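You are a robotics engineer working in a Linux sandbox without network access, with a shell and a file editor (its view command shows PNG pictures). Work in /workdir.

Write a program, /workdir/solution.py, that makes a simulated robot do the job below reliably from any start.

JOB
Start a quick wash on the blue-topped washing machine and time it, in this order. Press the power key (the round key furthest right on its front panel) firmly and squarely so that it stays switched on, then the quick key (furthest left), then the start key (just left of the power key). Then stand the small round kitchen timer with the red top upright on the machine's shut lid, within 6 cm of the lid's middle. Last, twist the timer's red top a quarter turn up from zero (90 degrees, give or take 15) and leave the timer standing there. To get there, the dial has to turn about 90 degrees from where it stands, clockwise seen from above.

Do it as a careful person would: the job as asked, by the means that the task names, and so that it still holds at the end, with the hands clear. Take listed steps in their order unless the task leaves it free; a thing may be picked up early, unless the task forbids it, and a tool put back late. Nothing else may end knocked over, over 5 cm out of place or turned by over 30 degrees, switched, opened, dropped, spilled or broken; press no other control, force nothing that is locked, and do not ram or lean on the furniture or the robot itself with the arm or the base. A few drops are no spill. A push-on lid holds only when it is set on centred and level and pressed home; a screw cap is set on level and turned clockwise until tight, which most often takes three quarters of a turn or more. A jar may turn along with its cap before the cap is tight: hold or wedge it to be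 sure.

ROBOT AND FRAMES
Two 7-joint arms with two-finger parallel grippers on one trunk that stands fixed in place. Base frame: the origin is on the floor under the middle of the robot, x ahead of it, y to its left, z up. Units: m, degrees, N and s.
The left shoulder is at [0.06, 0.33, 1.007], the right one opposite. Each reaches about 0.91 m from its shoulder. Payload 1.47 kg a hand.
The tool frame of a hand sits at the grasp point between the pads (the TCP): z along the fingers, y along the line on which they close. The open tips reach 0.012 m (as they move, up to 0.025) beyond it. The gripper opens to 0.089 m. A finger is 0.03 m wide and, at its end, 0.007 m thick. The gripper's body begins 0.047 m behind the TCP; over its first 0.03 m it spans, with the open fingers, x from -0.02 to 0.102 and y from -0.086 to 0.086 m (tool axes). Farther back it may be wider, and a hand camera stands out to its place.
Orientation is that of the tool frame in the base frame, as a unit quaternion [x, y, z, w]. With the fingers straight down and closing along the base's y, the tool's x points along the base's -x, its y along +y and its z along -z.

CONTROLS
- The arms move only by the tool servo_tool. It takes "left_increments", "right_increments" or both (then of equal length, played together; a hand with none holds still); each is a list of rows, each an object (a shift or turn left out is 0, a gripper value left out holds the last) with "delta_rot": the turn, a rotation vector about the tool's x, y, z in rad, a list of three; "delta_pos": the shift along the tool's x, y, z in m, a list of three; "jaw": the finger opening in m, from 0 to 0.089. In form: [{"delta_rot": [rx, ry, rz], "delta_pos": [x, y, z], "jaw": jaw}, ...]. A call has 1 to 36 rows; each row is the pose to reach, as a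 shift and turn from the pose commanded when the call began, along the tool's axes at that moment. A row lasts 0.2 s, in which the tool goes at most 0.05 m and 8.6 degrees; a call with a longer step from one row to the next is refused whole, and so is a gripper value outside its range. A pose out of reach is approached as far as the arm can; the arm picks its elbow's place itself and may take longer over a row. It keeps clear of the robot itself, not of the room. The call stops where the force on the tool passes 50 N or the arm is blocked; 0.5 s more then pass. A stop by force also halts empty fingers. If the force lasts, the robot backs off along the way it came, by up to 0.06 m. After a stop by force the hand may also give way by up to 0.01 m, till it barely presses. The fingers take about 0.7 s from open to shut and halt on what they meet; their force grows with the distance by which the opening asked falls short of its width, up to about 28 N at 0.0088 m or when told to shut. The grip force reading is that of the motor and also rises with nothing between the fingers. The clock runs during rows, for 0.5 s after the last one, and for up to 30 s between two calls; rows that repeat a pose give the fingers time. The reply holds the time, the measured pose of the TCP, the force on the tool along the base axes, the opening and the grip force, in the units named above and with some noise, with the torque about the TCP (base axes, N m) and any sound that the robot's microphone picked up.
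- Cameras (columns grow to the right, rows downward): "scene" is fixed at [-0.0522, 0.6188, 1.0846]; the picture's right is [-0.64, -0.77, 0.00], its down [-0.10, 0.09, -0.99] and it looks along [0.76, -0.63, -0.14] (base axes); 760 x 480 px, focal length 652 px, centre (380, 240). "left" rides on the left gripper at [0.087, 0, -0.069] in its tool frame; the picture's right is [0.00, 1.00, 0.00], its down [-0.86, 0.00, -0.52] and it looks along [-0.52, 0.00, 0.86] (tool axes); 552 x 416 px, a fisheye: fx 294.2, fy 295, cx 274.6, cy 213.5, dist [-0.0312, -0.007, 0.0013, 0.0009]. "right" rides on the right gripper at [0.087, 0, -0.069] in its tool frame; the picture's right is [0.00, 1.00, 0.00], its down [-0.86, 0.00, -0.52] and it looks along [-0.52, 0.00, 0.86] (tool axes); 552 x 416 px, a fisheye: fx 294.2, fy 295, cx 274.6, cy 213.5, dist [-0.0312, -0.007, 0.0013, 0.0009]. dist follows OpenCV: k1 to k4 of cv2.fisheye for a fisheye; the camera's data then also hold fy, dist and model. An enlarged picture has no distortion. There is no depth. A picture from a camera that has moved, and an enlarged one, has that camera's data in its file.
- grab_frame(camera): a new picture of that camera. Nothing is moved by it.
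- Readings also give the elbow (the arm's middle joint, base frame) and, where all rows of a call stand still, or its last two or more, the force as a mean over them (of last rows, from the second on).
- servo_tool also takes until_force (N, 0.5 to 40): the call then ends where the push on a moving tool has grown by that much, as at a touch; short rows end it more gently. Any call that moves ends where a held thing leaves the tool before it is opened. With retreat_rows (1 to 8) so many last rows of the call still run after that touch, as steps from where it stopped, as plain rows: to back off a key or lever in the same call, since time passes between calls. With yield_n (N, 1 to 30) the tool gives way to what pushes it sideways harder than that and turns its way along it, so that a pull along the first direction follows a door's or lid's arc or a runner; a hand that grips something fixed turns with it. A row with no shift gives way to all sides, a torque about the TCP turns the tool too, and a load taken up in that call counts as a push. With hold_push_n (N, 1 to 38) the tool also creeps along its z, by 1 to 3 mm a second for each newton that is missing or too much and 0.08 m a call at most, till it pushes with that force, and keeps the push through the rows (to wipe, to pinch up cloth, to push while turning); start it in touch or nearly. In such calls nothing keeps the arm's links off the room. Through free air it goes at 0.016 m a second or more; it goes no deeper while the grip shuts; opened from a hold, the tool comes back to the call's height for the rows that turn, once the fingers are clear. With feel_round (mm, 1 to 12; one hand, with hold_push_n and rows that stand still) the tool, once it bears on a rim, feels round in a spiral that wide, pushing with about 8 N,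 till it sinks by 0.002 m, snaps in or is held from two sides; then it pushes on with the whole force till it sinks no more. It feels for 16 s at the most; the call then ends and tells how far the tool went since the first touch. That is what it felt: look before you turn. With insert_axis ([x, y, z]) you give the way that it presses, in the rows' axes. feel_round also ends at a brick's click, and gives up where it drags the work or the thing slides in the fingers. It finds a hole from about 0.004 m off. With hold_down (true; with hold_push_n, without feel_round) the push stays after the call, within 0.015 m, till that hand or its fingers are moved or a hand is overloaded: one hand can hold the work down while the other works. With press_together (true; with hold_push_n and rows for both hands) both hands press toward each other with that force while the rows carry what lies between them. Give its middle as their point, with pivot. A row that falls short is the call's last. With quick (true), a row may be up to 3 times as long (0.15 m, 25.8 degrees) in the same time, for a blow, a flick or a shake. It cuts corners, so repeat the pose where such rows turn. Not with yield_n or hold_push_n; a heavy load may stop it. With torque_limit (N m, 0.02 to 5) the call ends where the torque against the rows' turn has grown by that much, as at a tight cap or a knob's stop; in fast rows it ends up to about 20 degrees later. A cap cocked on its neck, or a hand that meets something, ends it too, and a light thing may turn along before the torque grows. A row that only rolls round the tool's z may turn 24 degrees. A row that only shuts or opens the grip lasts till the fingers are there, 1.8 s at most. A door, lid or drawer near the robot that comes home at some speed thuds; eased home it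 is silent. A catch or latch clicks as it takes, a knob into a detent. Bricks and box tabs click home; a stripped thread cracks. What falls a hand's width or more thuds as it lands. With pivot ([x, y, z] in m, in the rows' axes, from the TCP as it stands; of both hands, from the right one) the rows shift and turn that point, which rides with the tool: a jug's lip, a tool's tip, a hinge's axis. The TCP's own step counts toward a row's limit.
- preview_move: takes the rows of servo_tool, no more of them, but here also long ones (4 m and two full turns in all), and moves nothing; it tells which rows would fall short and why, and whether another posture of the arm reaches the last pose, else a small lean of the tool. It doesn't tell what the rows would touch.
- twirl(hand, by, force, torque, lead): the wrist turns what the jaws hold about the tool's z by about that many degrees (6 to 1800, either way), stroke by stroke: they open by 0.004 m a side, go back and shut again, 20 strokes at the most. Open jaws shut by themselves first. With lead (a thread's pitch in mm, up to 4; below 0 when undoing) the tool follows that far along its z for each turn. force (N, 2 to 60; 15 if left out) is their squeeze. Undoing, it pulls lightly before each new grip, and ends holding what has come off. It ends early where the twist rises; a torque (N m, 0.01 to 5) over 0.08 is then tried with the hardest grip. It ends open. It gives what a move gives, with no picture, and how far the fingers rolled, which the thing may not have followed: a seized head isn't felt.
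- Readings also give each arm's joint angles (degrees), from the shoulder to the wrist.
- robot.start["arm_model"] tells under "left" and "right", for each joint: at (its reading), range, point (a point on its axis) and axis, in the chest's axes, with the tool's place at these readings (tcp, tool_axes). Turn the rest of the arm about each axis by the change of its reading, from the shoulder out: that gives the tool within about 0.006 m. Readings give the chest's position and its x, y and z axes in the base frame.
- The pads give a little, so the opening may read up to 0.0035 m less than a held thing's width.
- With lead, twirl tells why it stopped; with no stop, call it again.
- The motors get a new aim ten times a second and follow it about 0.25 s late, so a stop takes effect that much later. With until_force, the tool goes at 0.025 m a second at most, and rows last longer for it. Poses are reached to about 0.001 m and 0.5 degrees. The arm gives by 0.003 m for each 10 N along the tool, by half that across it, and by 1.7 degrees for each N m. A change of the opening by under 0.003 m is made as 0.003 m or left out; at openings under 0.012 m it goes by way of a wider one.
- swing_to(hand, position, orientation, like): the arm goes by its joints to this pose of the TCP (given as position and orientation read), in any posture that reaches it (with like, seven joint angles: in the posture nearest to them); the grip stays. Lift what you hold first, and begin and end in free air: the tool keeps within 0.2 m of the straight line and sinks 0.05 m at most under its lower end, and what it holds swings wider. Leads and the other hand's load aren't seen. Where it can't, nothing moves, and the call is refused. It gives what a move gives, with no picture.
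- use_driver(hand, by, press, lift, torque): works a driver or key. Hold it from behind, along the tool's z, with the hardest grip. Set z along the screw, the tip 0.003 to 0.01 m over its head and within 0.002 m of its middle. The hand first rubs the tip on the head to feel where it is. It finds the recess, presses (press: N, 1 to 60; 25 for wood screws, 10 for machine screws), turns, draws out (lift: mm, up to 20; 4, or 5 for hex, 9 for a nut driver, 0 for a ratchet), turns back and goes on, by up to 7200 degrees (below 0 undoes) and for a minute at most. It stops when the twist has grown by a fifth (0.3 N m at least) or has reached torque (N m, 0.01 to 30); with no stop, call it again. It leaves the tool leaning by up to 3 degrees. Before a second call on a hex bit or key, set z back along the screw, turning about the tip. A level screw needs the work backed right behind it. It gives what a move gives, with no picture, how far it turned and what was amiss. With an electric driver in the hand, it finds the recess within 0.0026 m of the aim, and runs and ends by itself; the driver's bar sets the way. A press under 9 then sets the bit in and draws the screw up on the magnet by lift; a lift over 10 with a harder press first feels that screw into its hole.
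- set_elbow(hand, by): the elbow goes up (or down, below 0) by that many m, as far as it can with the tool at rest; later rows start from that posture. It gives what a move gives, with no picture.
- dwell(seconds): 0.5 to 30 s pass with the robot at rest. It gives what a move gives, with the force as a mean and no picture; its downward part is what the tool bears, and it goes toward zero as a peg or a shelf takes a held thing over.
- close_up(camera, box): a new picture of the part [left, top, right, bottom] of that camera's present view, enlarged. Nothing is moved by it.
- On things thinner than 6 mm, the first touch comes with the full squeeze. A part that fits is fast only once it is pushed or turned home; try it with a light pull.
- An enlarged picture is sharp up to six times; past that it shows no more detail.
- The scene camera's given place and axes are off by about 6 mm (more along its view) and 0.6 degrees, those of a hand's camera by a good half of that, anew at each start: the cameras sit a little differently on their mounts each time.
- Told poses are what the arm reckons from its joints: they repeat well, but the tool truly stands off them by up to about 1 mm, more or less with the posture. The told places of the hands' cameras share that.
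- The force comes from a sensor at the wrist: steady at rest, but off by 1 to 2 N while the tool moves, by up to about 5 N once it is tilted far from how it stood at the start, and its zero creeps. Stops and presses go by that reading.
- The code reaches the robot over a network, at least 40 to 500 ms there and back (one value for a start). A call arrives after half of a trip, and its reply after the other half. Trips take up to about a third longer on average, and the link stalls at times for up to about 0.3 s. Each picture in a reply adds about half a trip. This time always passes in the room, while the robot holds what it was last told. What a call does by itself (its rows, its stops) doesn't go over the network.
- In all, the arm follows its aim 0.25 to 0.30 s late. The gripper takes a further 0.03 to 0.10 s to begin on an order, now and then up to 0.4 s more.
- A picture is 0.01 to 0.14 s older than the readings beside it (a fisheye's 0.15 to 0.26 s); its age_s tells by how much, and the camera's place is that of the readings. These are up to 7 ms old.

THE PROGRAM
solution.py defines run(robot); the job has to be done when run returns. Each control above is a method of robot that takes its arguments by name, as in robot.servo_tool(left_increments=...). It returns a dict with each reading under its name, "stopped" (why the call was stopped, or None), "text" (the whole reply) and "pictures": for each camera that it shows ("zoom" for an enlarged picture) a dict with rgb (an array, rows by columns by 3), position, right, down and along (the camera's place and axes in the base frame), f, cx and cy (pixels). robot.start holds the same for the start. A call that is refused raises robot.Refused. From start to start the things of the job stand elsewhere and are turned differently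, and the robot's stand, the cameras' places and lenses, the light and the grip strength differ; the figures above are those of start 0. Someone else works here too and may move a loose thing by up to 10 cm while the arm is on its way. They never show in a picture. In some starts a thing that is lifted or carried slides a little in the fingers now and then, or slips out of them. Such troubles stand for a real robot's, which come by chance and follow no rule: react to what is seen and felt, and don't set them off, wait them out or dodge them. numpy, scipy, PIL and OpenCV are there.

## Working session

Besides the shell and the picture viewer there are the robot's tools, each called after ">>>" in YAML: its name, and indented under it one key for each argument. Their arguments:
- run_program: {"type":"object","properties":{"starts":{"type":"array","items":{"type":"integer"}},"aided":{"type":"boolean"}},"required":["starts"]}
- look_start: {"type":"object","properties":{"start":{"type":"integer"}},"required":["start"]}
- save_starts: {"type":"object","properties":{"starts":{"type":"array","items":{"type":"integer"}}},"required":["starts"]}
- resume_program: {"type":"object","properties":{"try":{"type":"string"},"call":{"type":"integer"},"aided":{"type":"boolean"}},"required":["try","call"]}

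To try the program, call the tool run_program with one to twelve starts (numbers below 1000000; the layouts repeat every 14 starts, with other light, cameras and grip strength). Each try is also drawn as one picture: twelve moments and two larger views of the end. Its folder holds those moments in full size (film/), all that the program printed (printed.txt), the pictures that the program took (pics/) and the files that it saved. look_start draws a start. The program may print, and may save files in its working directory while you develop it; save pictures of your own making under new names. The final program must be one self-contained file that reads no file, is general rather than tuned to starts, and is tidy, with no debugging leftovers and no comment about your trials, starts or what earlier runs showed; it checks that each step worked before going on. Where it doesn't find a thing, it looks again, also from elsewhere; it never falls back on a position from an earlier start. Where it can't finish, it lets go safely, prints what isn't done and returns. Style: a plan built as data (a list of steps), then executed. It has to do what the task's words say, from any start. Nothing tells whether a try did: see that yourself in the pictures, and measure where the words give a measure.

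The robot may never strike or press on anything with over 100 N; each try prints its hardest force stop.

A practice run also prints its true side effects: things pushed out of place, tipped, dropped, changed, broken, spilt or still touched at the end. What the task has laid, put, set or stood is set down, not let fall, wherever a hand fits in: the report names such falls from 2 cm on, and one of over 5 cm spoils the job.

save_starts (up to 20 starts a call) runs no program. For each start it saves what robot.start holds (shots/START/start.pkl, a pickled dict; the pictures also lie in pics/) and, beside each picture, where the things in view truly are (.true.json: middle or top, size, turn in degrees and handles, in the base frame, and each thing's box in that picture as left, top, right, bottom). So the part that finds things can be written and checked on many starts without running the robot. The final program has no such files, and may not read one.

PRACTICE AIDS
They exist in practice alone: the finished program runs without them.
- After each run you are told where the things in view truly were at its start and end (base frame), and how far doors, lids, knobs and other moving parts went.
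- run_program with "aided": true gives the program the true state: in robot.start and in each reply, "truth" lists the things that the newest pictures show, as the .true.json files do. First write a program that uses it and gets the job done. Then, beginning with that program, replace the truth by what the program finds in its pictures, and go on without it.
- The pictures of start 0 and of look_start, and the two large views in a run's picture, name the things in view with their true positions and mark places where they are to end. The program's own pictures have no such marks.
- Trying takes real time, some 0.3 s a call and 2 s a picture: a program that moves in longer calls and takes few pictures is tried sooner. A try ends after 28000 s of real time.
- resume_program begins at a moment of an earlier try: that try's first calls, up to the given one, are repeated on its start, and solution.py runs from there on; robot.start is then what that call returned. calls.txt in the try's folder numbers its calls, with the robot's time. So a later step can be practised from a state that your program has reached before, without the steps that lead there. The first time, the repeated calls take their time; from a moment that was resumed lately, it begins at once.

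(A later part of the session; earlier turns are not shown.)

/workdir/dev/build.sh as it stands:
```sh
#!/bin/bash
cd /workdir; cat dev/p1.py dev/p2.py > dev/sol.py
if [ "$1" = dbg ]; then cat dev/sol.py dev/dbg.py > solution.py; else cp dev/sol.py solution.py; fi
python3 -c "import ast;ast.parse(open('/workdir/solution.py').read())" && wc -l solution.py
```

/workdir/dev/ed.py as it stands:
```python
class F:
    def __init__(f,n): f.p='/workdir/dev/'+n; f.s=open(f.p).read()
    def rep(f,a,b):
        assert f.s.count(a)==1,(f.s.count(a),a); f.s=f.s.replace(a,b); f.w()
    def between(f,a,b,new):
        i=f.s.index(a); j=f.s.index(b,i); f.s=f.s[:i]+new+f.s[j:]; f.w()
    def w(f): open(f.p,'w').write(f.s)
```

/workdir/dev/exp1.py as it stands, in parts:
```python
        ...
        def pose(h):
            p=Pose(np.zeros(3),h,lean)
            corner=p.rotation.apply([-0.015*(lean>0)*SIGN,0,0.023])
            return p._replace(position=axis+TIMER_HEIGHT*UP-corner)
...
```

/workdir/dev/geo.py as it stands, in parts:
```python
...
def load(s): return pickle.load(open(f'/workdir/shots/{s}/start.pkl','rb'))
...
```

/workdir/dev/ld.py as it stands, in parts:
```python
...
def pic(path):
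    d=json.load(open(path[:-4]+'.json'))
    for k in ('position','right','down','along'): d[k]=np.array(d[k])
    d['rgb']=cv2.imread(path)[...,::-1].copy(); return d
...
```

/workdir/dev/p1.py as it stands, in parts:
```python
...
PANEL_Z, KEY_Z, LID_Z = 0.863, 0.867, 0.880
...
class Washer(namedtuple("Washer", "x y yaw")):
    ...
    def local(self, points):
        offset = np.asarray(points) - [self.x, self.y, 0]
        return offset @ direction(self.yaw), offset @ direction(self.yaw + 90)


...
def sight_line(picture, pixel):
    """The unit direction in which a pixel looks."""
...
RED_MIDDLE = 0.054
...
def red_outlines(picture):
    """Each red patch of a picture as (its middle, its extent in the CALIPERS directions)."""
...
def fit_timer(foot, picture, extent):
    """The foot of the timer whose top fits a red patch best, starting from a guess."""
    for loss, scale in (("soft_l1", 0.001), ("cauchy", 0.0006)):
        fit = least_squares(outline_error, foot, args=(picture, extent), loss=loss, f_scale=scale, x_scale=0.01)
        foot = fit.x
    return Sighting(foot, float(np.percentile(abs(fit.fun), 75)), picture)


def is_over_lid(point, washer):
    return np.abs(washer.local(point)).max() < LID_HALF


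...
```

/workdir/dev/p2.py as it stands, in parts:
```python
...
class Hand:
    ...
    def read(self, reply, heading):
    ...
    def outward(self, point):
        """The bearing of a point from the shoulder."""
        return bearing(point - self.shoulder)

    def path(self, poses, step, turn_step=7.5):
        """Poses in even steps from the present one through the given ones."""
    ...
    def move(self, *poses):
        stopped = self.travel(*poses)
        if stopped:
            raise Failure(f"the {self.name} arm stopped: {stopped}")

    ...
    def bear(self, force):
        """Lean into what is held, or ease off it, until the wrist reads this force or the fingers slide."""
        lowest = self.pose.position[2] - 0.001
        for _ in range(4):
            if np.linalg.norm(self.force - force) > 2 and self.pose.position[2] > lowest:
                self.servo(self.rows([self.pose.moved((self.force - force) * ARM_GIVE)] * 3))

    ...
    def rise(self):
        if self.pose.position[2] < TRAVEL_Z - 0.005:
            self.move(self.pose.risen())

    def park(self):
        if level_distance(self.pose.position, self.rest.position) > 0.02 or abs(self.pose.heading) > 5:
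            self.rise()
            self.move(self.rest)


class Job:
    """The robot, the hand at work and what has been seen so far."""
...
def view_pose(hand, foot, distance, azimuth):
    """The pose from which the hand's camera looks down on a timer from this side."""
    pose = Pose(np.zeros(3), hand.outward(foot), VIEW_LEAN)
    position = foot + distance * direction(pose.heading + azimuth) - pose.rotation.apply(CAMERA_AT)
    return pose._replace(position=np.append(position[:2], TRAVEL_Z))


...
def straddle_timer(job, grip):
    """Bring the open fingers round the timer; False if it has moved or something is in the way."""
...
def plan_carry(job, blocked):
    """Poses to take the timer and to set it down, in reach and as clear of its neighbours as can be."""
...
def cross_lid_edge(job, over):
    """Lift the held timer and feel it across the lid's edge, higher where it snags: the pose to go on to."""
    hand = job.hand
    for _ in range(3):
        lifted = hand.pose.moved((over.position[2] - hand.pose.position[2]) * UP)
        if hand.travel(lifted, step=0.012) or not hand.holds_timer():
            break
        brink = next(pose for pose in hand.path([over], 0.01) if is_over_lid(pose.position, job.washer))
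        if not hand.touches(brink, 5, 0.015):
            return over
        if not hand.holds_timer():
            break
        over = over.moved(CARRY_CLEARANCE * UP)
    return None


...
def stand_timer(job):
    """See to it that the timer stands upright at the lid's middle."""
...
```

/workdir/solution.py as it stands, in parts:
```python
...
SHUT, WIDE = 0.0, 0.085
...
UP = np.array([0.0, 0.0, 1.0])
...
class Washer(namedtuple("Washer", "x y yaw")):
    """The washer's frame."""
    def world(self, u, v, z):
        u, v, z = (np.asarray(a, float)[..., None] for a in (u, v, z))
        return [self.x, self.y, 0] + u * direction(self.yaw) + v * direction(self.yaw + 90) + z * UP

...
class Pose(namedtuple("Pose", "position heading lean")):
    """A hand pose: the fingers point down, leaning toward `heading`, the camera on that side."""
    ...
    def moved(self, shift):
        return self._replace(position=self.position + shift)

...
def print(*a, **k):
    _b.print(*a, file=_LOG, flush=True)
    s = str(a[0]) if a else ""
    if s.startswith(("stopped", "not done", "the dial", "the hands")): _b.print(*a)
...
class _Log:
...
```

View /workdir/runs/019_start2/film.png

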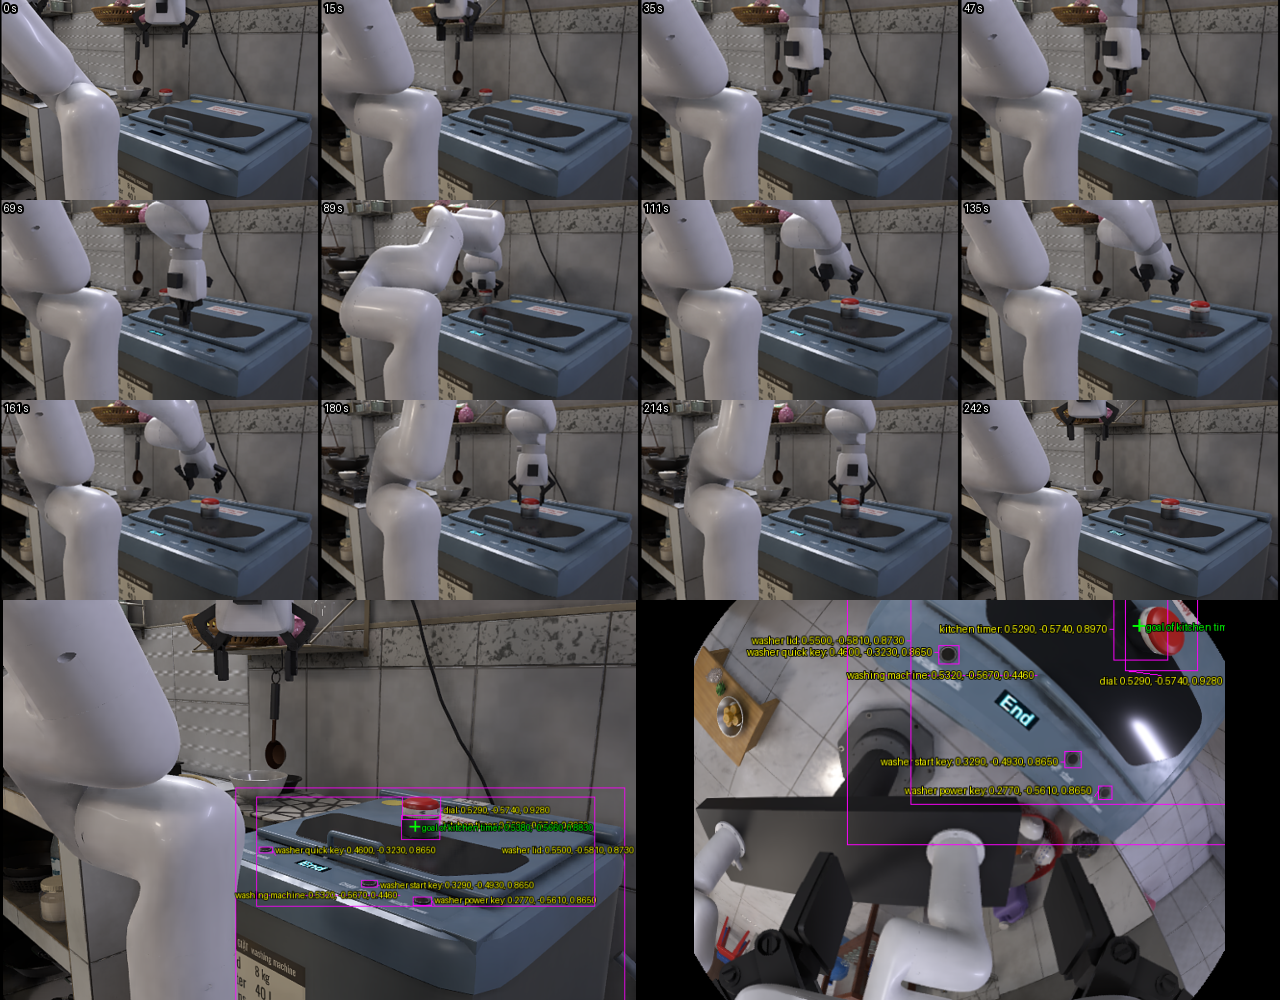

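```bash
cd /workdir && grep -A14 -B3 "until_', 5" runs/019_start13/log.txt | sed -E 's/q\[[^]]*\]//' | cut -c1-230 | head -24; echo; sed -n '/twist_dial/,$p' runs/019_start13/log.txt | sed -E 's/q\[[^]]*\]//' | cut -c1-200 | sed -n '1,60p' | tail -32
```

```text
 straddle_timer(,([0.741, 0.2, 0.894],-20.846,35.000)) -> True 
  #71 t98.9 l n1 0.0  at[0.7409, 0.1999, 0.8956] F[1.6, 0.0, -1.1] T-0.06 w0.0616/21.1  
  #72 t100.7 l n6   at[0.741, 0.1999, 0.9375] F[1.5, 0.1, -3.2] T-0.06 w0.0612/20.2  
  #73 t104.0 l n8  [('until_', 5)] at[0.73, 0.1433, 0.9387] F[1.6, 1.0, -0.8] T-0.07 w0.0612/21.0  ["stopped in row 5 (left hand): the force on the tool changed by as much as was asked; the commanded pose now lies on the row's lin
  #74 t105.5 l n4   at[0.73, 0.1426, 0.9529] F[1.3, 0.4, -3.0] T-0.07 w0.0612/20.5  
  #75 t107.0 l n5  [('until_', 5)] at[0.7287, 0.1349, 0.9529] F[1.5, 0.1, -2.8] T-0.08 w0.0612/20.2  ["stopped in row 2 (left hand): the force on the tool changed by as much as was asked; the commanded pose now lies on the row's l
  #76 t108.5 l n4   at[0.7291, 0.1356, 0.9701] F[1.5, 0.3, -3.3] T-0.09 w0.0612/20.5  
  #77 t110.9 l n4  [('until_', 5)] at[0.7218, 0.0969, 0.9696] F[1.6, 0.3, -3.0] T-0.1 w0.0612/20.0  
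  #78 t114.4 l n14   at[0.6803, -0.1235, 0.9706] F[1.4, -0.2, -3.8] T-0.05 w0.0612/20.8  
  #79 t116.7 l n34  [('until_', 3)] at[0.6807, -0.1235, 0.9613] F[1.4, 0.1, -1.7] T-0.08 w0.0612/20.5  ["stopped in row 8 (left hand): the force on the tool changed by as much as was asked; the commanded pose now lies on the row's
  #80 t117.9 l n1 0.085  at[0.6807, -0.1235, 0.9613] F[1.5, 0.0, -1.7] T-0.08 w0.0842/0.0  
  #81 t119.4 l n4   at[0.6616, -0.1092, 0.9947] F[1.4, -0.2, -1.2] T-0.07 w0.0842/0.0  
  #82 t123.7 l n18   at[0.3796, 0.3299, 1.1457] F[0.2, -0.1, -0.1] T-0.01 w0.0842/0.1  
  #84 t127.0 r n12   at[0.6021, -0.1485, 0.9954] F[-0.1, 0.6, 0.1] T-0.03 w0.0/17.2  
  #85 t128.5 r n1 0.085  at[0.6021, -0.1486, 0.9956] F[-0.2, 0.1, 0.2] T-0.01 w0.0846/0.1  
 sight_timer -> S([0.6746, -0.1201, 0.8794],0.37) TRUE [0.676, -0.12, 0.88] ptr 98.0 tilt 0 dial 0.8 err [-1.4 -0.1 -0.6]
done: stand the timer on the lid
  #89 t130.8 r n5   at[0.5167, -0.174, 0.9948] F[0.2, 0.5, 0.1] T-0.03 w0.0846/0.2  
 sight_timer -> S([0.6765, -0.1194, 0.8773],0.21) TRUE [0.676, -0.12, 0.88] ptr 98.0 tilt 0 dial 0.8 err [ 0.5  0.6 -2.7]
 pointer_bearing(S([0.6765, -0.1194, 0.8773],0.21)) -> None 
 numeral_bearing(S([0.6765, -0.1194, 0.8773],0.21)) -> -22.199 
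  #93 t133.8 r n8   at[0.6036, -0.0018, 0.9955] F[0.1, 0.3, 0.3] T-0.01 w0.0846/0.1  

 numeral_bearing(S([0.6743, -0.1211, 0.8782],0.24)) -> -9.644 
 read_dial -> (96.000,105.644) TRUE [0.675, -0.12, 0.88] ptr 97.0 tilt 0 dial 47.0
 plan_stroke(,50.000,0.046) -> (([0.674, -0.121, 0.945],43.777,0.000),([0.674, -0.121, 0.945],-6.223,0.000)) 
  #122 t164.7 r n8   at[0.6729, -0.1211, 1.0255] F[0.1, 0.4, 0.1] T0.01 w0.085/0.1  
 sight_timer -> S([0.6741, -0.1207, 0.8811],0.24) TRUE [0.675, -0.12, 0.88] ptr 97.0 tilt 0 dial 46.8 err [-0.9 -0.7  1.1]
  #125 t166.4 r n3   at[0.6745, -0.1209, 1.0243] F[0.2, 0.3, 0.0] T0.01 w0.085/0.1  
  #126 t170.5 r n17  [('until_', 4)] at[0.6742, -0.1204, 0.9453] F[-0.2, 0.4, 0.2] T0.01 w0.085/0.0  
 sight_timer -> S([0.6739, -0.1207, 0.8806],0.34) TRUE [0.675, -0.12, 0.88] ptr 97.0 tilt 0 dial 46.2 err [-1.1 -0.7  0.6]
 straddle_timer(,([0.674, -0.121, 0.945],43.777,0.000)) -> True 
  #129 t172.7 r n1 0.0  at[0.6742, -0.1202, 0.9455] F[0.0, 0.7, -0.1] T0.02 w0.0616/21.1  
  #130 t174.0 r n3   at[0.675, -0.1199, 0.9453] F[-5.1, -1.4, 15.0] T0.03 w0.0616/21.3  
  #131 t175.2 r n3   at[0.675, -0.1201, 0.9449] F[-2.7, -0.9, 17.4] T0.01 w0.0616/20.6  
  #132 t176.5 r n3   at[0.6748, -0.12, 0.9444] F[-2.6, -0.6, 18.2] T-0.06 w0.0616/21.3  
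  #133 t179.8 r n13   at[0.6747, -0.1192, 0.9423] F[-1.5, 0.0, 17.9] T0.17 w0.0612/20.9  
  #134 t181.1 r n3   at[0.6733, -0.12, 0.9423] F[0.7, 1.5, 5.2] T0.0 w0.0612/20.9  
  #135 t182.4 r n3   at[0.6732, -0.1202, 0.9423] F[0.0, 1.1, 3.1] T0.03 w0.0612/20.8  
  #136 t183.7 r n3   at[0.6726, -0.121, 0.9423] F[0.1, 0.6, 0.7] T0.02 w0.0612/20.4  
  #137 t184.8 r n1 0.085  at[0.6726, -0.121, 0.9423] F[0.1, 0.5, 0.1] T0.01 w0.0846/0.1  
  #138 t186.2 r n4   at[0.672, -0.12, 0.9955] F[0.1, 0.3, 0.0] T0.0 w0.0846/0.0  
 twist_dial(,50.000) -> 49.621 
  #140 t188.6 r n8   at[0.5971, -0.1477, 0.9949] F[0.0, 0.5, 0.4] T-0.02 w0.0846/0.1  
  #141 t189.5 r n1 0.085  at[0.5973, -0.1475, 0.9948] F[0.2, 0.6, 0.3] T-0.02 w0.0846/0.0  
 sight_timer -> S([0.6717, -0.1215, 0.8792],0.39) TRUE [0.673, -0.121, 0.88] ptr 95.0 tilt 0 dial 91.2 err [-1.3 -0.5 -0.8]
  #145 t192.3 r n7   at[0.5974, -0.0039, 0.9954] F[0.0, 0.2, 0.4] T0.0 w0.0846/0.0  
 sight_timer -> S([0.673, -0.1223, 0.8779],0.29) TRUE [0.673, -0.121, 0.88] ptr 95.0 tilt 0 dial 90.9 err [-0.  -1.3 -2.1]
 pointer_bearing(S([0.673, -0.1223, 0.8779],0.29)) -> 95.000 
 numeral_bearing(S([0.673, -0.1223, 0.8779],0.29)) -> 4.636 
 read_dial -> (95.000,90.364) TRUE [0.673, -0.121, 0.88] ptr 95.0 tilt 0 dial 90.9
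the dial reads 90 degrees
done: wind the timer a quarter turn
  #148 t196.5 r n15   at[0.3811, -0.331, 1.1468] F[0.1, 0.8, 0.0] T0.01 w0.0846/0.1  
done: take the hands clear
```

```bash
cd /workdir/dev && python3 - <<'E'
from ed import F
b=F('p2.py')
b.rep('''    for _ in range(3):
        lifted''','''    for _ in range(4):
        lifted''')
E
cat > exp4.py <<'E'

def truth(robot):
    for cam in ("left","right","scene"):
        T={t["name"]:t for t in robot.grab_frame(camera=cam).get("truth") or []}
        if "kitchen timer" in T:
            t=T["kitchen timer"]; return np.round(t["centre"],3).tolist(), "tilt", t["tilt"], T.get("dial",{}).get("now")
def _exp(robot):
    job=Job(robot); job.washer=Washer(0.777,-0.075,7.46)
    job.mount_errors={"left":np.zeros(3),"right":np.zeros(3)}
    hand=job.hand=job.hands[0]
    for i,V in enumerate(VS):
        if i:
            job.hands[1].park(); job.hand=hand
            hand.move(view_pose(hand,job.timer,0.05,180))
            grip,_=plan_carry(job,[]); straddle_timer(job,grip); hand.grip(SHUT); hand.move(hand.pose.moved(0.016*UP))
        p=job.washer.world(0.06,V,0.938)
        hand.move(Pose(p,hand.outward(p),35.0))
        hand.grip(WIDE); hand.rise(); job.timer=p-0.058*UP
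        _b.print("dropped at",V,truth(robot))
        try: stand_timer(job)
        except Failure as e:
            _b.print("FAIL",e,truth(robot)); return
        _b.print("  ->",truth(robot))
VS=(0.215,0.228,0.24,0.26,0.275,0.29)
def run(robot): _exp(_Log(robot))
E
./build.sh dbg; cat exp4.py >> ../solution.py; grep -n "^72 \|^ *72\b" ../runs/019_start3/calls.txt | cut -c1-150
```

```text
981 solution.py
72:72 119.2 s servo_tool
```

>>> resume_program:
  try: "019_start3"
  call: 72
  aided: true

```text
start 3: the program ran to its end; ended at 376 s after 209 calls; force stops 0; side effects: none; picture: runs/020_start3/film.png
truly, at the start (base frame, m): washer power key middle [0.592, -0.251, 0.865], slid to -0.0 (shut 0.0, open 0.002); washer quick key middle [0.553, 0.047, 0.865], slid to -0.0 (shut 0.0, open 0.002); washer start key middle [0.581, -0.166, 0.865], slid to -0.0 (shut 0.0, open 0.002); kitchen timer middle [0.842, 0.244, 0.87], turned 56.0 degrees; washing machine middle [0.777, -0.075, 0.446], turned -83.0 degrees; dial middle [0.842, 0.244, 0.901], turned to 0.0 degrees (shut 0.0, open 355.0)
truly, at the end (base frame, m): washer power key middle [0.592, -0.251, 0.865], slid to -0.0 (shut 0.0, open 0.002); washer quick key middle [0.553, 0.047, 0.865], slid to -0.0 (shut 0.0, open 0.002); washer start key middle [0.581, -0.166, 0.865], slid to -0.0 (shut 0.0, open 0.002); kitchen timer middle [0.782, -0.075, 0.897], turned 17.0 degrees; washing machine middle [0.777, -0.075, 0.446], turned -83.0 degrees; dial middle [0.782, -0.075, 0.928], turned to 0.7 degrees (shut 0.0, open 355.0); washer lid middle [0.8, -0.072, 0.873], turned to -0.0 degrees (shut 0.0, open 92.0); washer cord middle [1.046, 0.074, 1.075]; pebble tile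 middle [0.814, 0.354, 0.848], turned -84.0 degrees
truly, parts that move: washer power key slides from 0 (shut) to 2 (open) mm: -0 at the start, -0 to -0 on the way, -0 at the end; washer quick key slides from 0 (shut) to 2 (open) mm: -0 at the start, -0 to -0 on the way, -0 at the end; washer start key slides from 0 (shut) to 2 (open) mm: -0 at the start, -0 to -0 on the way, -0 at the end; dial turns from 0 (shut) to 355 (open) degrees: 0 at the start, 0 to 1.3 on the way, 0.7 at the end; washer lid turns from 0 (shut) to 92 (open) degrees: -0 at the start, -0 to -0 on the way, -0 at the end; gas regulator tap turns from 0 (shut) to 90 (open) degrees: 90 at the start, 90 to 90 on the way, 90 at the end; washer drum turns from 0 (shut) to 360 (open) degrees: 1151.8 at the start, 1151.8 to 1151.8 on the way, 1151.8 at the end
dropped at 0.215 ([0.809, 0.146, 0.897], 'tilt', 0, 0.6)
  -> ([0.782, -0.074, 0.897], 'tilt', 0, 0.5)
dropped at 0.228 ([0.802, 0.169, 0.89], 'tilt', 28, 1.0)
FAIL the timer can't be brought to the lid's middle ([0.782, -0.075, 0.897], 'tilt', 0, 0.7)
```

```bash
cd /workdir && grep -vE "^  #" runs/020_start3/log.txt | cut -c1-190 | sed -n '6,60p'
```

```text
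 straddle_timer(,([0.807, 0.142, 0.922],-14.148,35.000)) -> True 
 sight_timer -> S([0.7763, -0.0769, 0.8756],0.40) TRUE [0.782, -0.074, 0.88] ptr 321.0 tilt 0 dial 0.5 err [-5.7 -2.9 -4.4]
 find_rims(pic,[0.776, -0.077, 0.88],(0.777,-0.075,7.460)) -> () 
 plan_carry(,()) -> (([0.776, -0.077, 0.922],-29.597,35.000),([0.782, -0.074, 0.922],-29.252,35.000)) 
 sight_timer -> S([0.7787, -0.0781, 0.8831],0.35) TRUE [0.782, -0.074, 0.88] ptr 321.0 tilt 0 dial 0.5 err [-3.3 -4.1  3.1]
 sight_timer -> S([0.78, -0.0786, 0.8807],0.48) TRUE [0.782, -0.074, 0.88] ptr 321.0 tilt 0 dial 0.5 err [-2.  -4.6  0.7]
 straddle_timer(,([0.776, -0.077, 0.922],-29.597,35.000)) -> True 
 sight_timer -> None TRUE [0.802, 0.169, 0.873] ptr 335.0 tilt 28 dial 1.0
 sight_timer -> None TRUE [0.802, 0.169, 0.873] ptr 335.0 tilt 28 dial 1.0
 sight_timer -> S([0.7984, 0.1787, 0.8721],1.31) TRUE [0.802, 0.169, 0.873] ptr 335.0 tilt 28 dial 1.0 err [-3.6  9.7 -0.9]
 sight_timer -> S([0.7998, 0.1775, 0.8663],1.32) TRUE [0.802, 0.169, 0.873] ptr 335.0 tilt 28 dial 1.0 err [-2.2  8.5 -6.7]
 find_rims(pic,[0.8, 0.177, 0.866],(0.777,-0.075,7.460)) -> (([0.766, 0.379, 0.928],0.062)) 
 plan_carry(,()) -> (([0.8, 0.177, 0.908],-11.650,35.000),([0.782, -0.074, 0.922],-29.252,35.000)) 
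 sight_timer -> S([0.7991, 0.1778, 0.8666],1.04) TRUE [0.802, 0.169, 0.873] ptr 335.0 tilt 28 dial 1.0 err [-2.9  8.8 -6.4]
 sight_timer -> None TRUE [0.802, 0.169, 0.873] ptr 335.0 tilt 28 dial 1.0
 straddle_timer(,([0.8, 0.177, 0.908],-11.650,35.000)) -> False 
 sight_timer -> S([0.7997, 0.1776, 0.8662],1.33) TRUE [0.802, 0.169, 0.873] ptr 335.0 tilt 28 dial 1.0 err [-2.3  8.6 -6.8]
 find_rims(pic,[0.8, 0.178, 0.866],(0.777,-0.075,7.460)) -> (([0.766, 0.38, 0.928],0.062)) 
 plan_carry(,(([0.8, 0.177, 0.908],-11.650,35.000))) -> (([0.8, 0.178, 0.908],-31.640,35.000),([0.782, -0.074, 0.922],-29.252,35.000)) 
 sight_timer -> S([0.7973, 0.1783, 0.8666],1.02) TRUE [0.802, 0.169, 0.873] ptr 335.0 tilt 28 dial 1.0 err [-4.7  9.3 -6.4]
 sight_timer -> None TRUE [0.802, 0.169, 0.873] ptr 335.0 tilt 28 dial 1.0
 straddle_timer(,([0.8, 0.178, 0.908],-31.640,35.000)) -> False 
 sight_timer -> S([0.7997, 0.1775, 0.8664],1.36) TRUE [0.802, 0.169, 0.873] ptr 335.0 tilt 28 dial 1.0 err [-2.3  8.5 -6.6]
 find_rims(pic,[0.8, 0.178, 0.866],(0.777,-0.075,7.460)) -> (([0.766, 0.38, 0.928],0.062)) 
 plan_carry(,(([0.8, 0.177, 0.908],-11.650,35.000),([0.8, 0.178, 0.908],-31.640,35.000))) -> (([0.8, 0.178, 0.908],8.355,35.000),([0.782, -0.074, 0.922],-29.252,35.000)) 
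 sight_timer -> S([0.8009, 0.1777, 0.8665],1.16) TRUE [0.802, 0.169, 0.873] ptr 335.0 tilt 28 dial 1.0 err [-1.1  8.7 -6.5]
 sight_timer -> None TRUE [0.802, 0.169, 0.873] ptr 335.0 tilt 28 dial 1.0
 straddle_timer(,([0.8, 0.178, 0.908],8.355,35.000)) -> False 
 sight_timer -> S([0.7998, 0.1776, 0.866],1.39) TRUE [0.802, 0.169, 0.873] ptr 335.0 tilt 28 dial 1.0 err [-2.2  8.6 -7. ]
 find_rims(pic,[0.8, 0.178, 0.866],(0.777,-0.075,7.460)) -> (([0.766, 0.38, 0.928],0.062)) 
 plan_carry(,(([0.8, 0.177, 0.908],-11.650,35.000),([0.8, 0.178, 0.908],-31.640,35.000),([0.8, 0.178, 0.908],8.355,35.000))) -> (([0.8, 0.178, 0.908],-51.638,35.000),([0.782, -0.074, 0.922],
 sight_timer -> S([0.7957, 0.1794, 0.8665],0.95) TRUE [0.802, 0.169, 0.873] ptr 335.0 tilt 28 dial 1.0 err [-6.3 10.4 -6.5]
 sight_timer -> None TRUE [0.802, 0.169, 0.873] ptr 335.0 tilt 28 dial 1.0
 straddle_timer(,([0.8, 0.178, 0.908],-51.638,35.000)) -> False 
 sight_timer -> S([0.7999, 0.1775, 0.8666],1.36) TRUE [0.802, 0.169, 0.873] ptr 335.0 tilt 28 dial 1.0 err [-2.1  8.5 -6.4]
 find_rims(pic,[0.8, 0.178, 0.867],(0.777,-0.075,7.460)) -> (([0.766, 0.38, 0.929],0.062)) 
 plan_carry(,(([0.8, 0.177, 0.908],-11.650,35.000),([0.8, 0.178, 0.908],-31.640,35.000),([0.8, 0.178, 0.908],8.355,35.000),([0.8, 0.178, 0.908],-51.638,35.000))) -> (([0.8, 0.178, 0.909],28.
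 sight_timer -> S([0.8026, 0.1785, 0.8657],1.20) TRUE [0.802, 0.169, 0.873] ptr 335.0 tilt 28 dial 1.0 err [ 0.6  9.5 -7.3]
 sight_timer -> S([0.8016, 0.1777, 0.8662],1.09) TRUE [0.802, 0.169, 0.873] ptr 335.0 tilt 28 dial 1.0 err [-0.4  8.7 -6.8]
 straddle_timer(,([0.8, 0.178, 0.909],28.355,35.000)) -> True 
 sight_timer -> S([0.799, 0.1792, 0.8665],1.18) TRUE [0.8, 0.172, 0.872] ptr 337.0 tilt 25 dial 0.9 err [-1.   7.2 -5.5]
 find_rims(pic,[0.799, 0.179, 0.866],(0.777,-0.075,7.460)) -> (([0.767, 0.379, 0.928],0.062)) 
 plan_carry(,(([0.8, 0.177, 0.908],-11.650,35.000),([0.8, 0.178, 0.908],-31.640,35.000),([0.8, 0.178, 0.908],8.355,35.000),([0.8, 0.178, 0.908],-51.638,35.000))) -> (([0.799, 0.179, 0.908],2
 sight_timer -> S([0.8012, 0.1802, 0.8657],1.10) TRUE [0.8, 0.172, 0.872] ptr 337.0 tilt 25 dial 0.9 err [ 1.2  8.2 -6.3]
 sight_timer -> S([0.8009, 0.1797, 0.8671],0.99) TRUE [0.8, 0.172, 0.872] ptr 337.0 tilt 25 dial 0.9 err [ 0.9  7.7 -4.9]
 straddle_timer(,([0.799, 0.179, 0.908],28.465,35.000)) -> True 
 sight_timer -> S([0.7998, 0.1836, 0.8669],1.00) TRUE [0.802, 0.178, 0.871] ptr 340.0 tilt 22 dial 0.9 err [-2.2  5.6 -4.1]
 find_rims(pic,[0.8, 0.184, 0.867],(0.777,-0.075,7.460)) -> (([0.766, 0.378, 0.929],0.062)) 
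 plan_carry(,(([0.8, 0.177, 0.908],-11.650,35.000),([0.8, 0.178, 0.908],-31.640,35.000),([0.8, 0.178, 0.908],8.355,35.000),([0.8, 0.178, 0.908],-51.638,35.000))) -> (([0.8, 0.184, 0.909],28.
 sight_timer -> S([0.8028, 0.1845, 0.8659],0.86) TRUE [0.802, 0.178, 0.871] ptr 340.0 tilt 22 dial 0.9 err [ 0.8  6.5 -5.1]
 sight_timer -> S([0.8023, 0.1842, 0.8671],0.75) TRUE [0.802, 0.178, 0.871] ptr 340.0 tilt 22 dial 0.9 err [ 0.3  6.2 -3.9]
 straddle_timer(,([0.8, 0.184, 0.909],28.807,35.000)) -> True 
 sight_timer -> S([0.8012, 0.185, 0.863],0.21) TRUE [0.803, 0.19, 0.862] ptr 348.0 tilt 0 dial 0.5 err [-1.8 -5.   1. ]
 find_rims(pic,[0.801, 0.185, 0.863],(0.777,-0.075,7.460)) -> (([0.767, 0.383, 0.925],0.062)) 
 plan_carry(,(([0.8, 0.177, 0.908],-11.650,35.000),([0.8, 0.178, 0.908],-31.640,35.000),([0.8, 0.178, 0.908],8.355,35.000),([0.8, 0.178, 0.908],-51.638,35.000))) -> (([0.801, 0.185, 0.905],2
```

View /workdir/runs/020_start3/film.png

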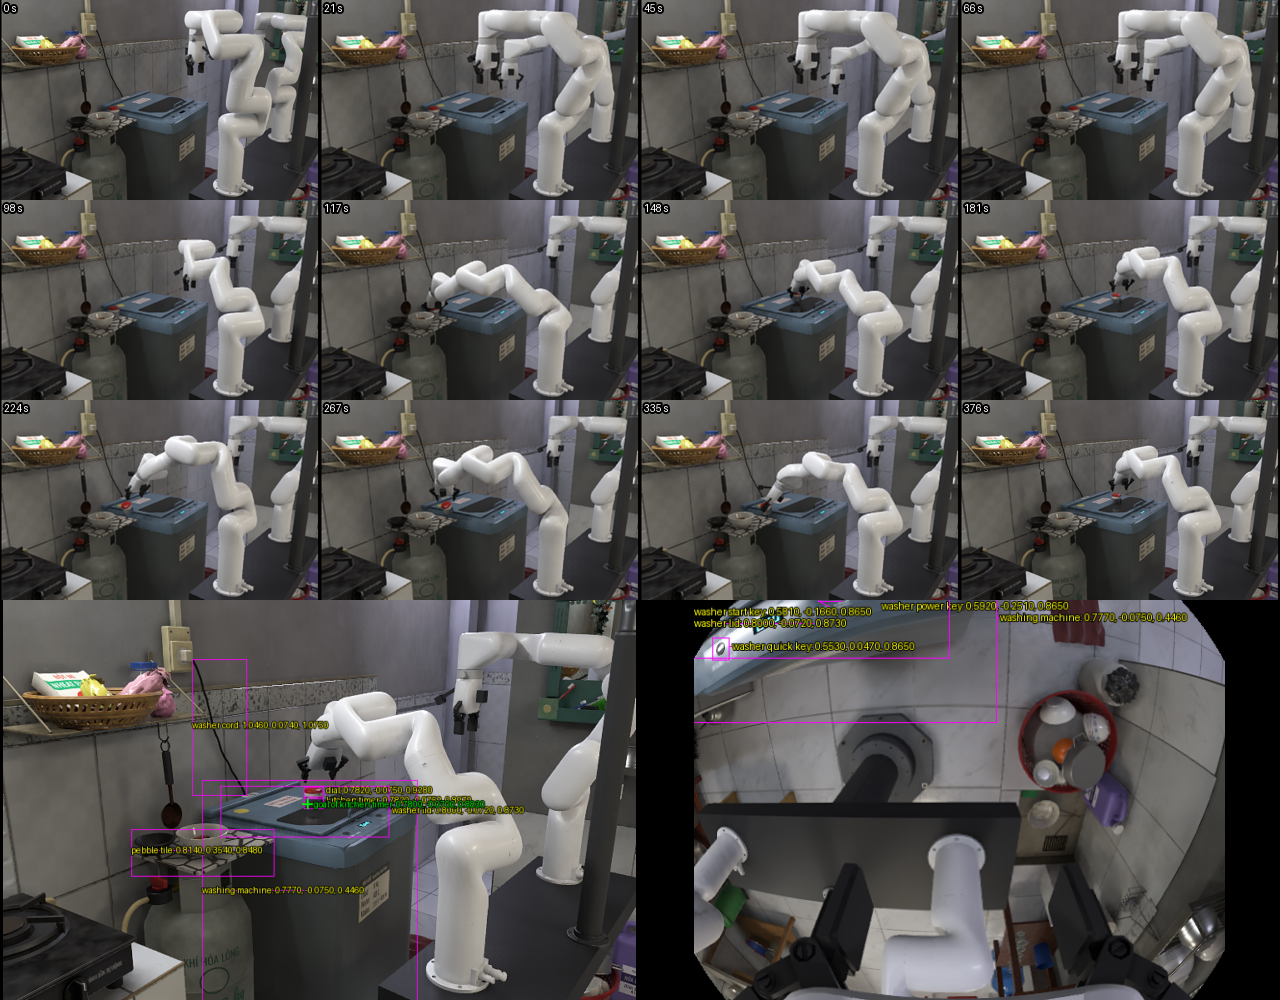

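```bash
cd /workdir && grep -A3 "straddle_timer.*28\..*True" runs/020_start3/log.txt | sed -E 's/q\[[^]]*\]//' | cut -c1-190; grep -B3 "straddle_timer.*False" runs/020_start3/log.txt | grep "^  #" | sed -E 's/q\[[^]]*\]//' | cut -c1-190; ls runs/020_start3/pics | wc -l; ls runs/020_start3/pics | grep png | tr '\n' ' ' | cut -c1-1500; cat dev/ld.py
```

```text
 straddle_timer(,([0.8, 0.178, 0.909],28.355,35.000)) -> True 
  #145 t292.9 l n1 0.0  at[0.8027, 0.1782, 0.9086] F[0.5, -0.3, 2.7] T0.02 w0.0759/27.3  
  #146 t294.2 l n1 0.085  at[0.8029, 0.1787, 0.9084] F[0.2, -0.6, 0.4] T0.04 w0.0847/0.0  
  #147 t296.2 l n6   at[0.7482, 0.15, 0.9952] F[0.4, -0.1, 0.3] T0.01 w0.0847/0.1  
--
 straddle_timer(,([0.799, 0.179, 0.908],28.465,35.000)) -> True 
  #164 t314.9 l n1 0.0  at[0.8019, 0.1816, 0.9146] F[-1.8, 1.0, 6.3] T0.0 w0.0699/26.3  
  #165 t316.9 l n1 0.085  at[0.802, 0.1821, 0.9146] F[0.5, -0.1, 0.4] T0.0 w0.0847/0.1  
  #166 t318.8 l n5   at[0.752, 0.1524, 0.9882] F[0.5, -0.1, 0.3] T0.03 w0.0847/0.0  
--
 straddle_timer(,([0.8, 0.184, 0.909],28.807,35.000)) -> True 
  #183 t337.6 l n1 0.0  at[0.8038, 0.1841, 0.9164] F[-2.5, 0.6, 8.7] T-0.02 w0.0684/27.8  
  #184 t340.1 l n1 0.085  at[0.8045, 0.1837, 0.9206] F[0.2, -0.3, 0.4] T0.01 w0.0847/0.0  
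  #185 t342.0 l n5   at[0.7573, 0.1581, 0.9825] F[0.5, -0.2, 0.1] T0.03 w0.0847/0.1  
--
 straddle_timer(,([0.801, 0.185, 0.905],28.932,35.000)) -> True 
  #202 t360.8 l n1 0.0  at[0.8043, 0.1866, 0.9063] F[0.8, -0.4, 0.3] T0.02 w0.0611/27.7  
  #203 t362.7 l n5   at[0.8044, 0.1858, 0.9373] F[-0.1, -0.3, -1.5] T0.01 w0.0611/28.1  
  #204 t365.3 l n4  [('until_', 5)] at[0.801, 0.1475, 0.9382] F[0.1, -0.3, -1.6] T0.0 w0.0611/28.3  
  #77 t219.0 l n17  [('until_', 4)] at[0.7987, 0.1784, 0.9086] F[0.3, -0.5, 0.3] T0.03 w0.0847/0.1  
  #79 t221.5 l n6   at[0.7393, 0.1914, 0.9952] F[0.0, -0.3, 0.4] T0.01 w0.0847/0.0  
  #93 t235.9 l n17  [('until_', 4)] at[0.797, 0.1769, 0.9083] F[0.3, -0.4, 0.0] T0.01 w0.0847/0.1  
  #95 t238.4 l n6   at[0.7453, 0.2095, 0.9949] F[0.1, -0.2, 0.4] T-0.01 w0.0847/0.0  
  #109 t253.0 l n17  [('until_', 4)] at[0.8006, 0.1778, 0.9083] F[0.1, -0.3, 0.3] T0.0 w0.0847/0.0  
  #112 t256.1 l n6   at[0.7413, 0.1687, 0.9953] F[0.2, -0.3, 0.1] T0.01 w0.0847/0.1  
  #126 t271.4 l n18  [('until_', 4)] at[0.7954, 0.1791, 0.9083] F[0.0, -0.3, 0.2] T0.01 w0.0847/0.3  
  #128 t274.0 l n6   at[0.7573, 0.2272, 0.9952] F[-0.1, -0.3, 0.2] T0.02 w0.0847/0.1  
150
095_left.png 099_left.png 100_zoom.png 101_left.png 107_left.png 108_zoom.png 111_left.png 113_zoom.png 127_right.png 128_zoom.png 129_left.png 133_left.png 138_left.png 139_zoom.png 143_left.png 144_zoom.png 151_left.png 155_left.png 156_scene.png 160_left.png 161_zoom.png 165_left.png 166_zoom.png 167_left.png 173_left.png 174_zoom.png 177_left.png 183_left.png 184_zoom.png 185_left.png 190_left.png 191_zoom.png 194_left.png 200_left.png 201_zoom.png 202_left.png 207_left.png 208_zoom.png 212_left.png 213_zoom.png 218_left.png 219_zoom.png 220_left.png 225_left.png 226_zoom.png 230_left.png 235_left.png 236_zoom.png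 237_left.png 243_left.png 244_zoom.png 247_left.png 248_zoom.png 256_left.png 257_zoom.png 258_left.png 263_left.png 264_zoom.png 267_left.png 268_zoom.png 276_left.png 277_zoom.png 278_left.png 283_left.png 284_zoom.png 288_left.png 289_zoom.png 296_left.png 297_zoom.png 298_left.png 303_left.png 304_zoom.png 308_left.png 309_zoom.png 318_left.png 
import json, glob, numpy as np, cv2, os
def pic(path):
    d=json.load(open(path[:-4]+'.json'))
    for k in ('position','right','down','along'): d[k]=np.array(d[k])
    d['rgb']=cv2.imread(path)[...,::-1].copy(); return d
def pics(run,pat='*'): return sorted(glob.glob(f'/workdir/runs/{run}/pics/*_{pat}.png'))
```

```bash
cd /workdir/dev && cat > t5.py <<'E'
from ld import *
exec(open('p1.py').read())
W=Washer(0.777,-0.075,7.46)
for n in (151,155,156,160,167,185,202,220):
    f=glob.glob(f'/workdir/runs/020_start3/pics/{n}_*.png')[0]; p=pic(f)
    for middle,extent in red_outlines(p):
        line=sight_line(p,middle)
        if line[2]>-0.05: continue
        top=p["position"]+line*(PANEL_Z+RED_MIDDLE-p["position"][2])/line[2]
        if np.abs(W.local(top)).max()>0.75: continue
        s=fit_timer(top-RED_MIDDLE*UP,p,extent)
        print(os.path.basename(f),np.round(s.foot,3),round(s.misfit*1000,2),round(np.linalg.norm(s.foot-p['position']),2))
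E
python3 t5.py; cat mont.py; ls /workdir/shots | tr '\n' ' '
```

```text
151_left.png [0.799 0.179 0.864] 1.81 0.24
155_left.png [0.801 0.178 0.866] 2.02 0.24
156_scene.png [0.742 0.222 0.889] 8.37 1.58
160_left.png [0.799 0.179 0.871] 1.12 0.25
167_left.png [0.801 0.178 0.865] 1.47 0.24
185_left.png [0.801 0.178 0.865] 1.51 0.24
202_left.png [0.801 0.178 0.866] 1.47 0.24
220_left.png [0.801 0.178 0.865] 1.36 0.24
import sys
from PIL import Image, ImageDraw
out=sys.argv[1]; n=int(sys.argv[2]); fs=sys.argv[3:]
ims=[Image.open(f).convert('RGB') for f in fs]
w=max(i.width for i in ims);h=max(i.height for i in ims)
M=Image.new('RGB',(w*n,h*((len(ims)+n-1)//n)))
for k,i in enumerate(ims):
    ImageDraw.Draw(i).text((3,3),fs[k][-28:],fill=(255,255,0)); M.paste(i,(w*(k%n),h*(k//n)))
M.save(out)
0 1 10 11 12 13 2 3 4 5 6 7 8 9 
```

```bash
cd /workdir/dev && sed -i 's/for n in (.*/for n in (177,194,212,213,230,247,248):/' t5.py && python3 t5.py; python3 mont.py /tmp/m.png 3 ../runs/020_start3/pics/{151_left,177_left,194_left}.png
```

```text
177_left.png [0.797 0.179 0.867] 2.92 0.15
194_left.png [0.797 0.18  0.868] 3.81 0.15
212_left.png [0.8   0.177 0.866] 1.3 0.15
213_zoom.png [0.8   0.177 0.867] 1.74 0.15
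230_left.png [0.796 0.18  0.867] 4.27 0.15
247_left.png [0.802 0.178 0.866] 0.92 0.15
248_zoom.png [0.802 0.178 0.866] 1.09 0.15
```

View /tmp/m.png

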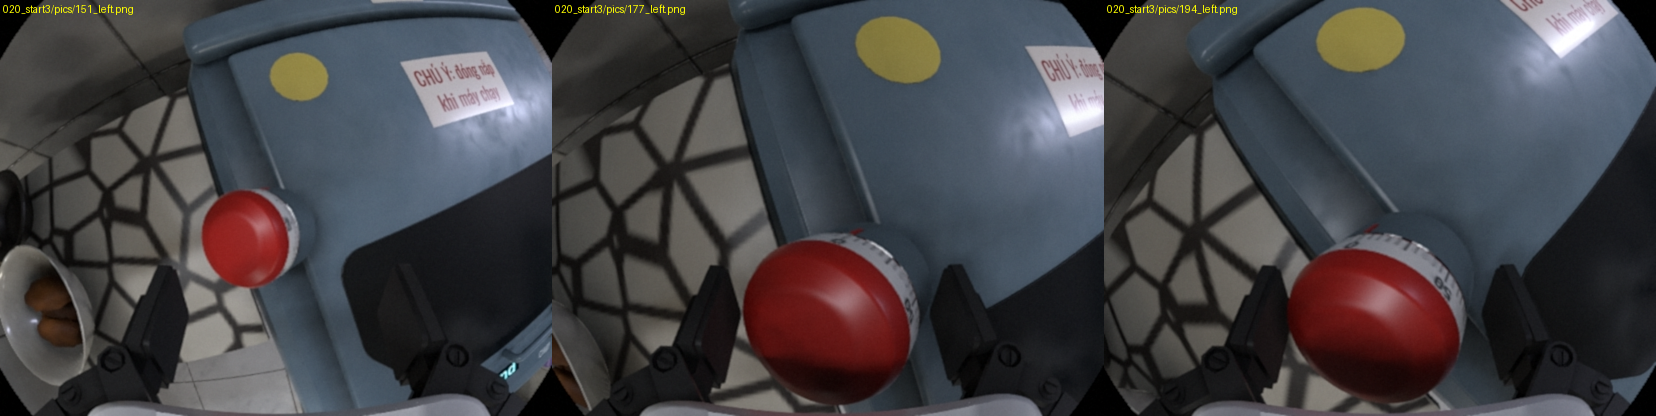

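```bash
cd /workdir/dev && cat > t6.py <<'E'
from ld import *
import re,sys
from multiprocessing import Pool
exec(open('p1.py').read())
def info(s):
    T={}
    for f in glob.glob(f'/workdir/shots/{s%14}/pics/*.true.json'):
        d=json.load(open(f)); d=d if isinstance(d,list) else d.get('things',d)
        for t in d: T[t['name']]=t
    return T
def one(a):
    f,s=a; T=info(s); w=T['washing machine']; W=Washer(w['centre'][0],w['centre'][1],7.46 if s%14 not in (1,2,4,8) else -37.5)
    p=pic(f); out=[]
    for middle,extent in red_outlines(p):
        line=sight_line(p,middle)
        if line[2]>-0.05: continue
        top=p["position"]+line*(PANEL_Z+RED_MIDDLE-p["position"][2])/line[2]
        if np.abs(W.local(top)).max()>0.75: continue
        g=fit_timer(top-RED_MIDDLE*UP,p,extent)
        reach=min(np.linalg.norm(g.foot-p['position']),1.5)
        level, slack = (LID_Z, 0.006) if is_over_lid(g.foot, W) else (PANEL_Z, 0.025)
        if abs(g.foot[2]-level)<slack+0.06*reach and 0.001+0.004*reach<=g.misfit<0.0055:
            out.append(f"{f[14:]} {np.round(W.local(g.foot),3)} z{g.foot[2]:.3f} mis {g.misfit*1000:.1f} reach {reach:.2f}")
    return out
jobs=[]
for r in glob.glob('/workdir/runs/01[01249]_*'):
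    s=int(r.split('start')[-1]); jobs+=[(f,s) for f in glob.glob(r+'/pics/*.png')]
print(len(jobs))
with Pool() as P:
    for o in P.imap(one,jobs,20):
        for l in o: print(l)
E
timeout 550 python3 t6.py | head -40
```

```text
1752
019_start2/pics/108_right.png [ 0.043 -0.094] z0.882 mis 2.0 reach 0.20
012_start4/pics/005_right.png [0.075 0.38 ] z0.824 mis 4.2 reach 0.69
```

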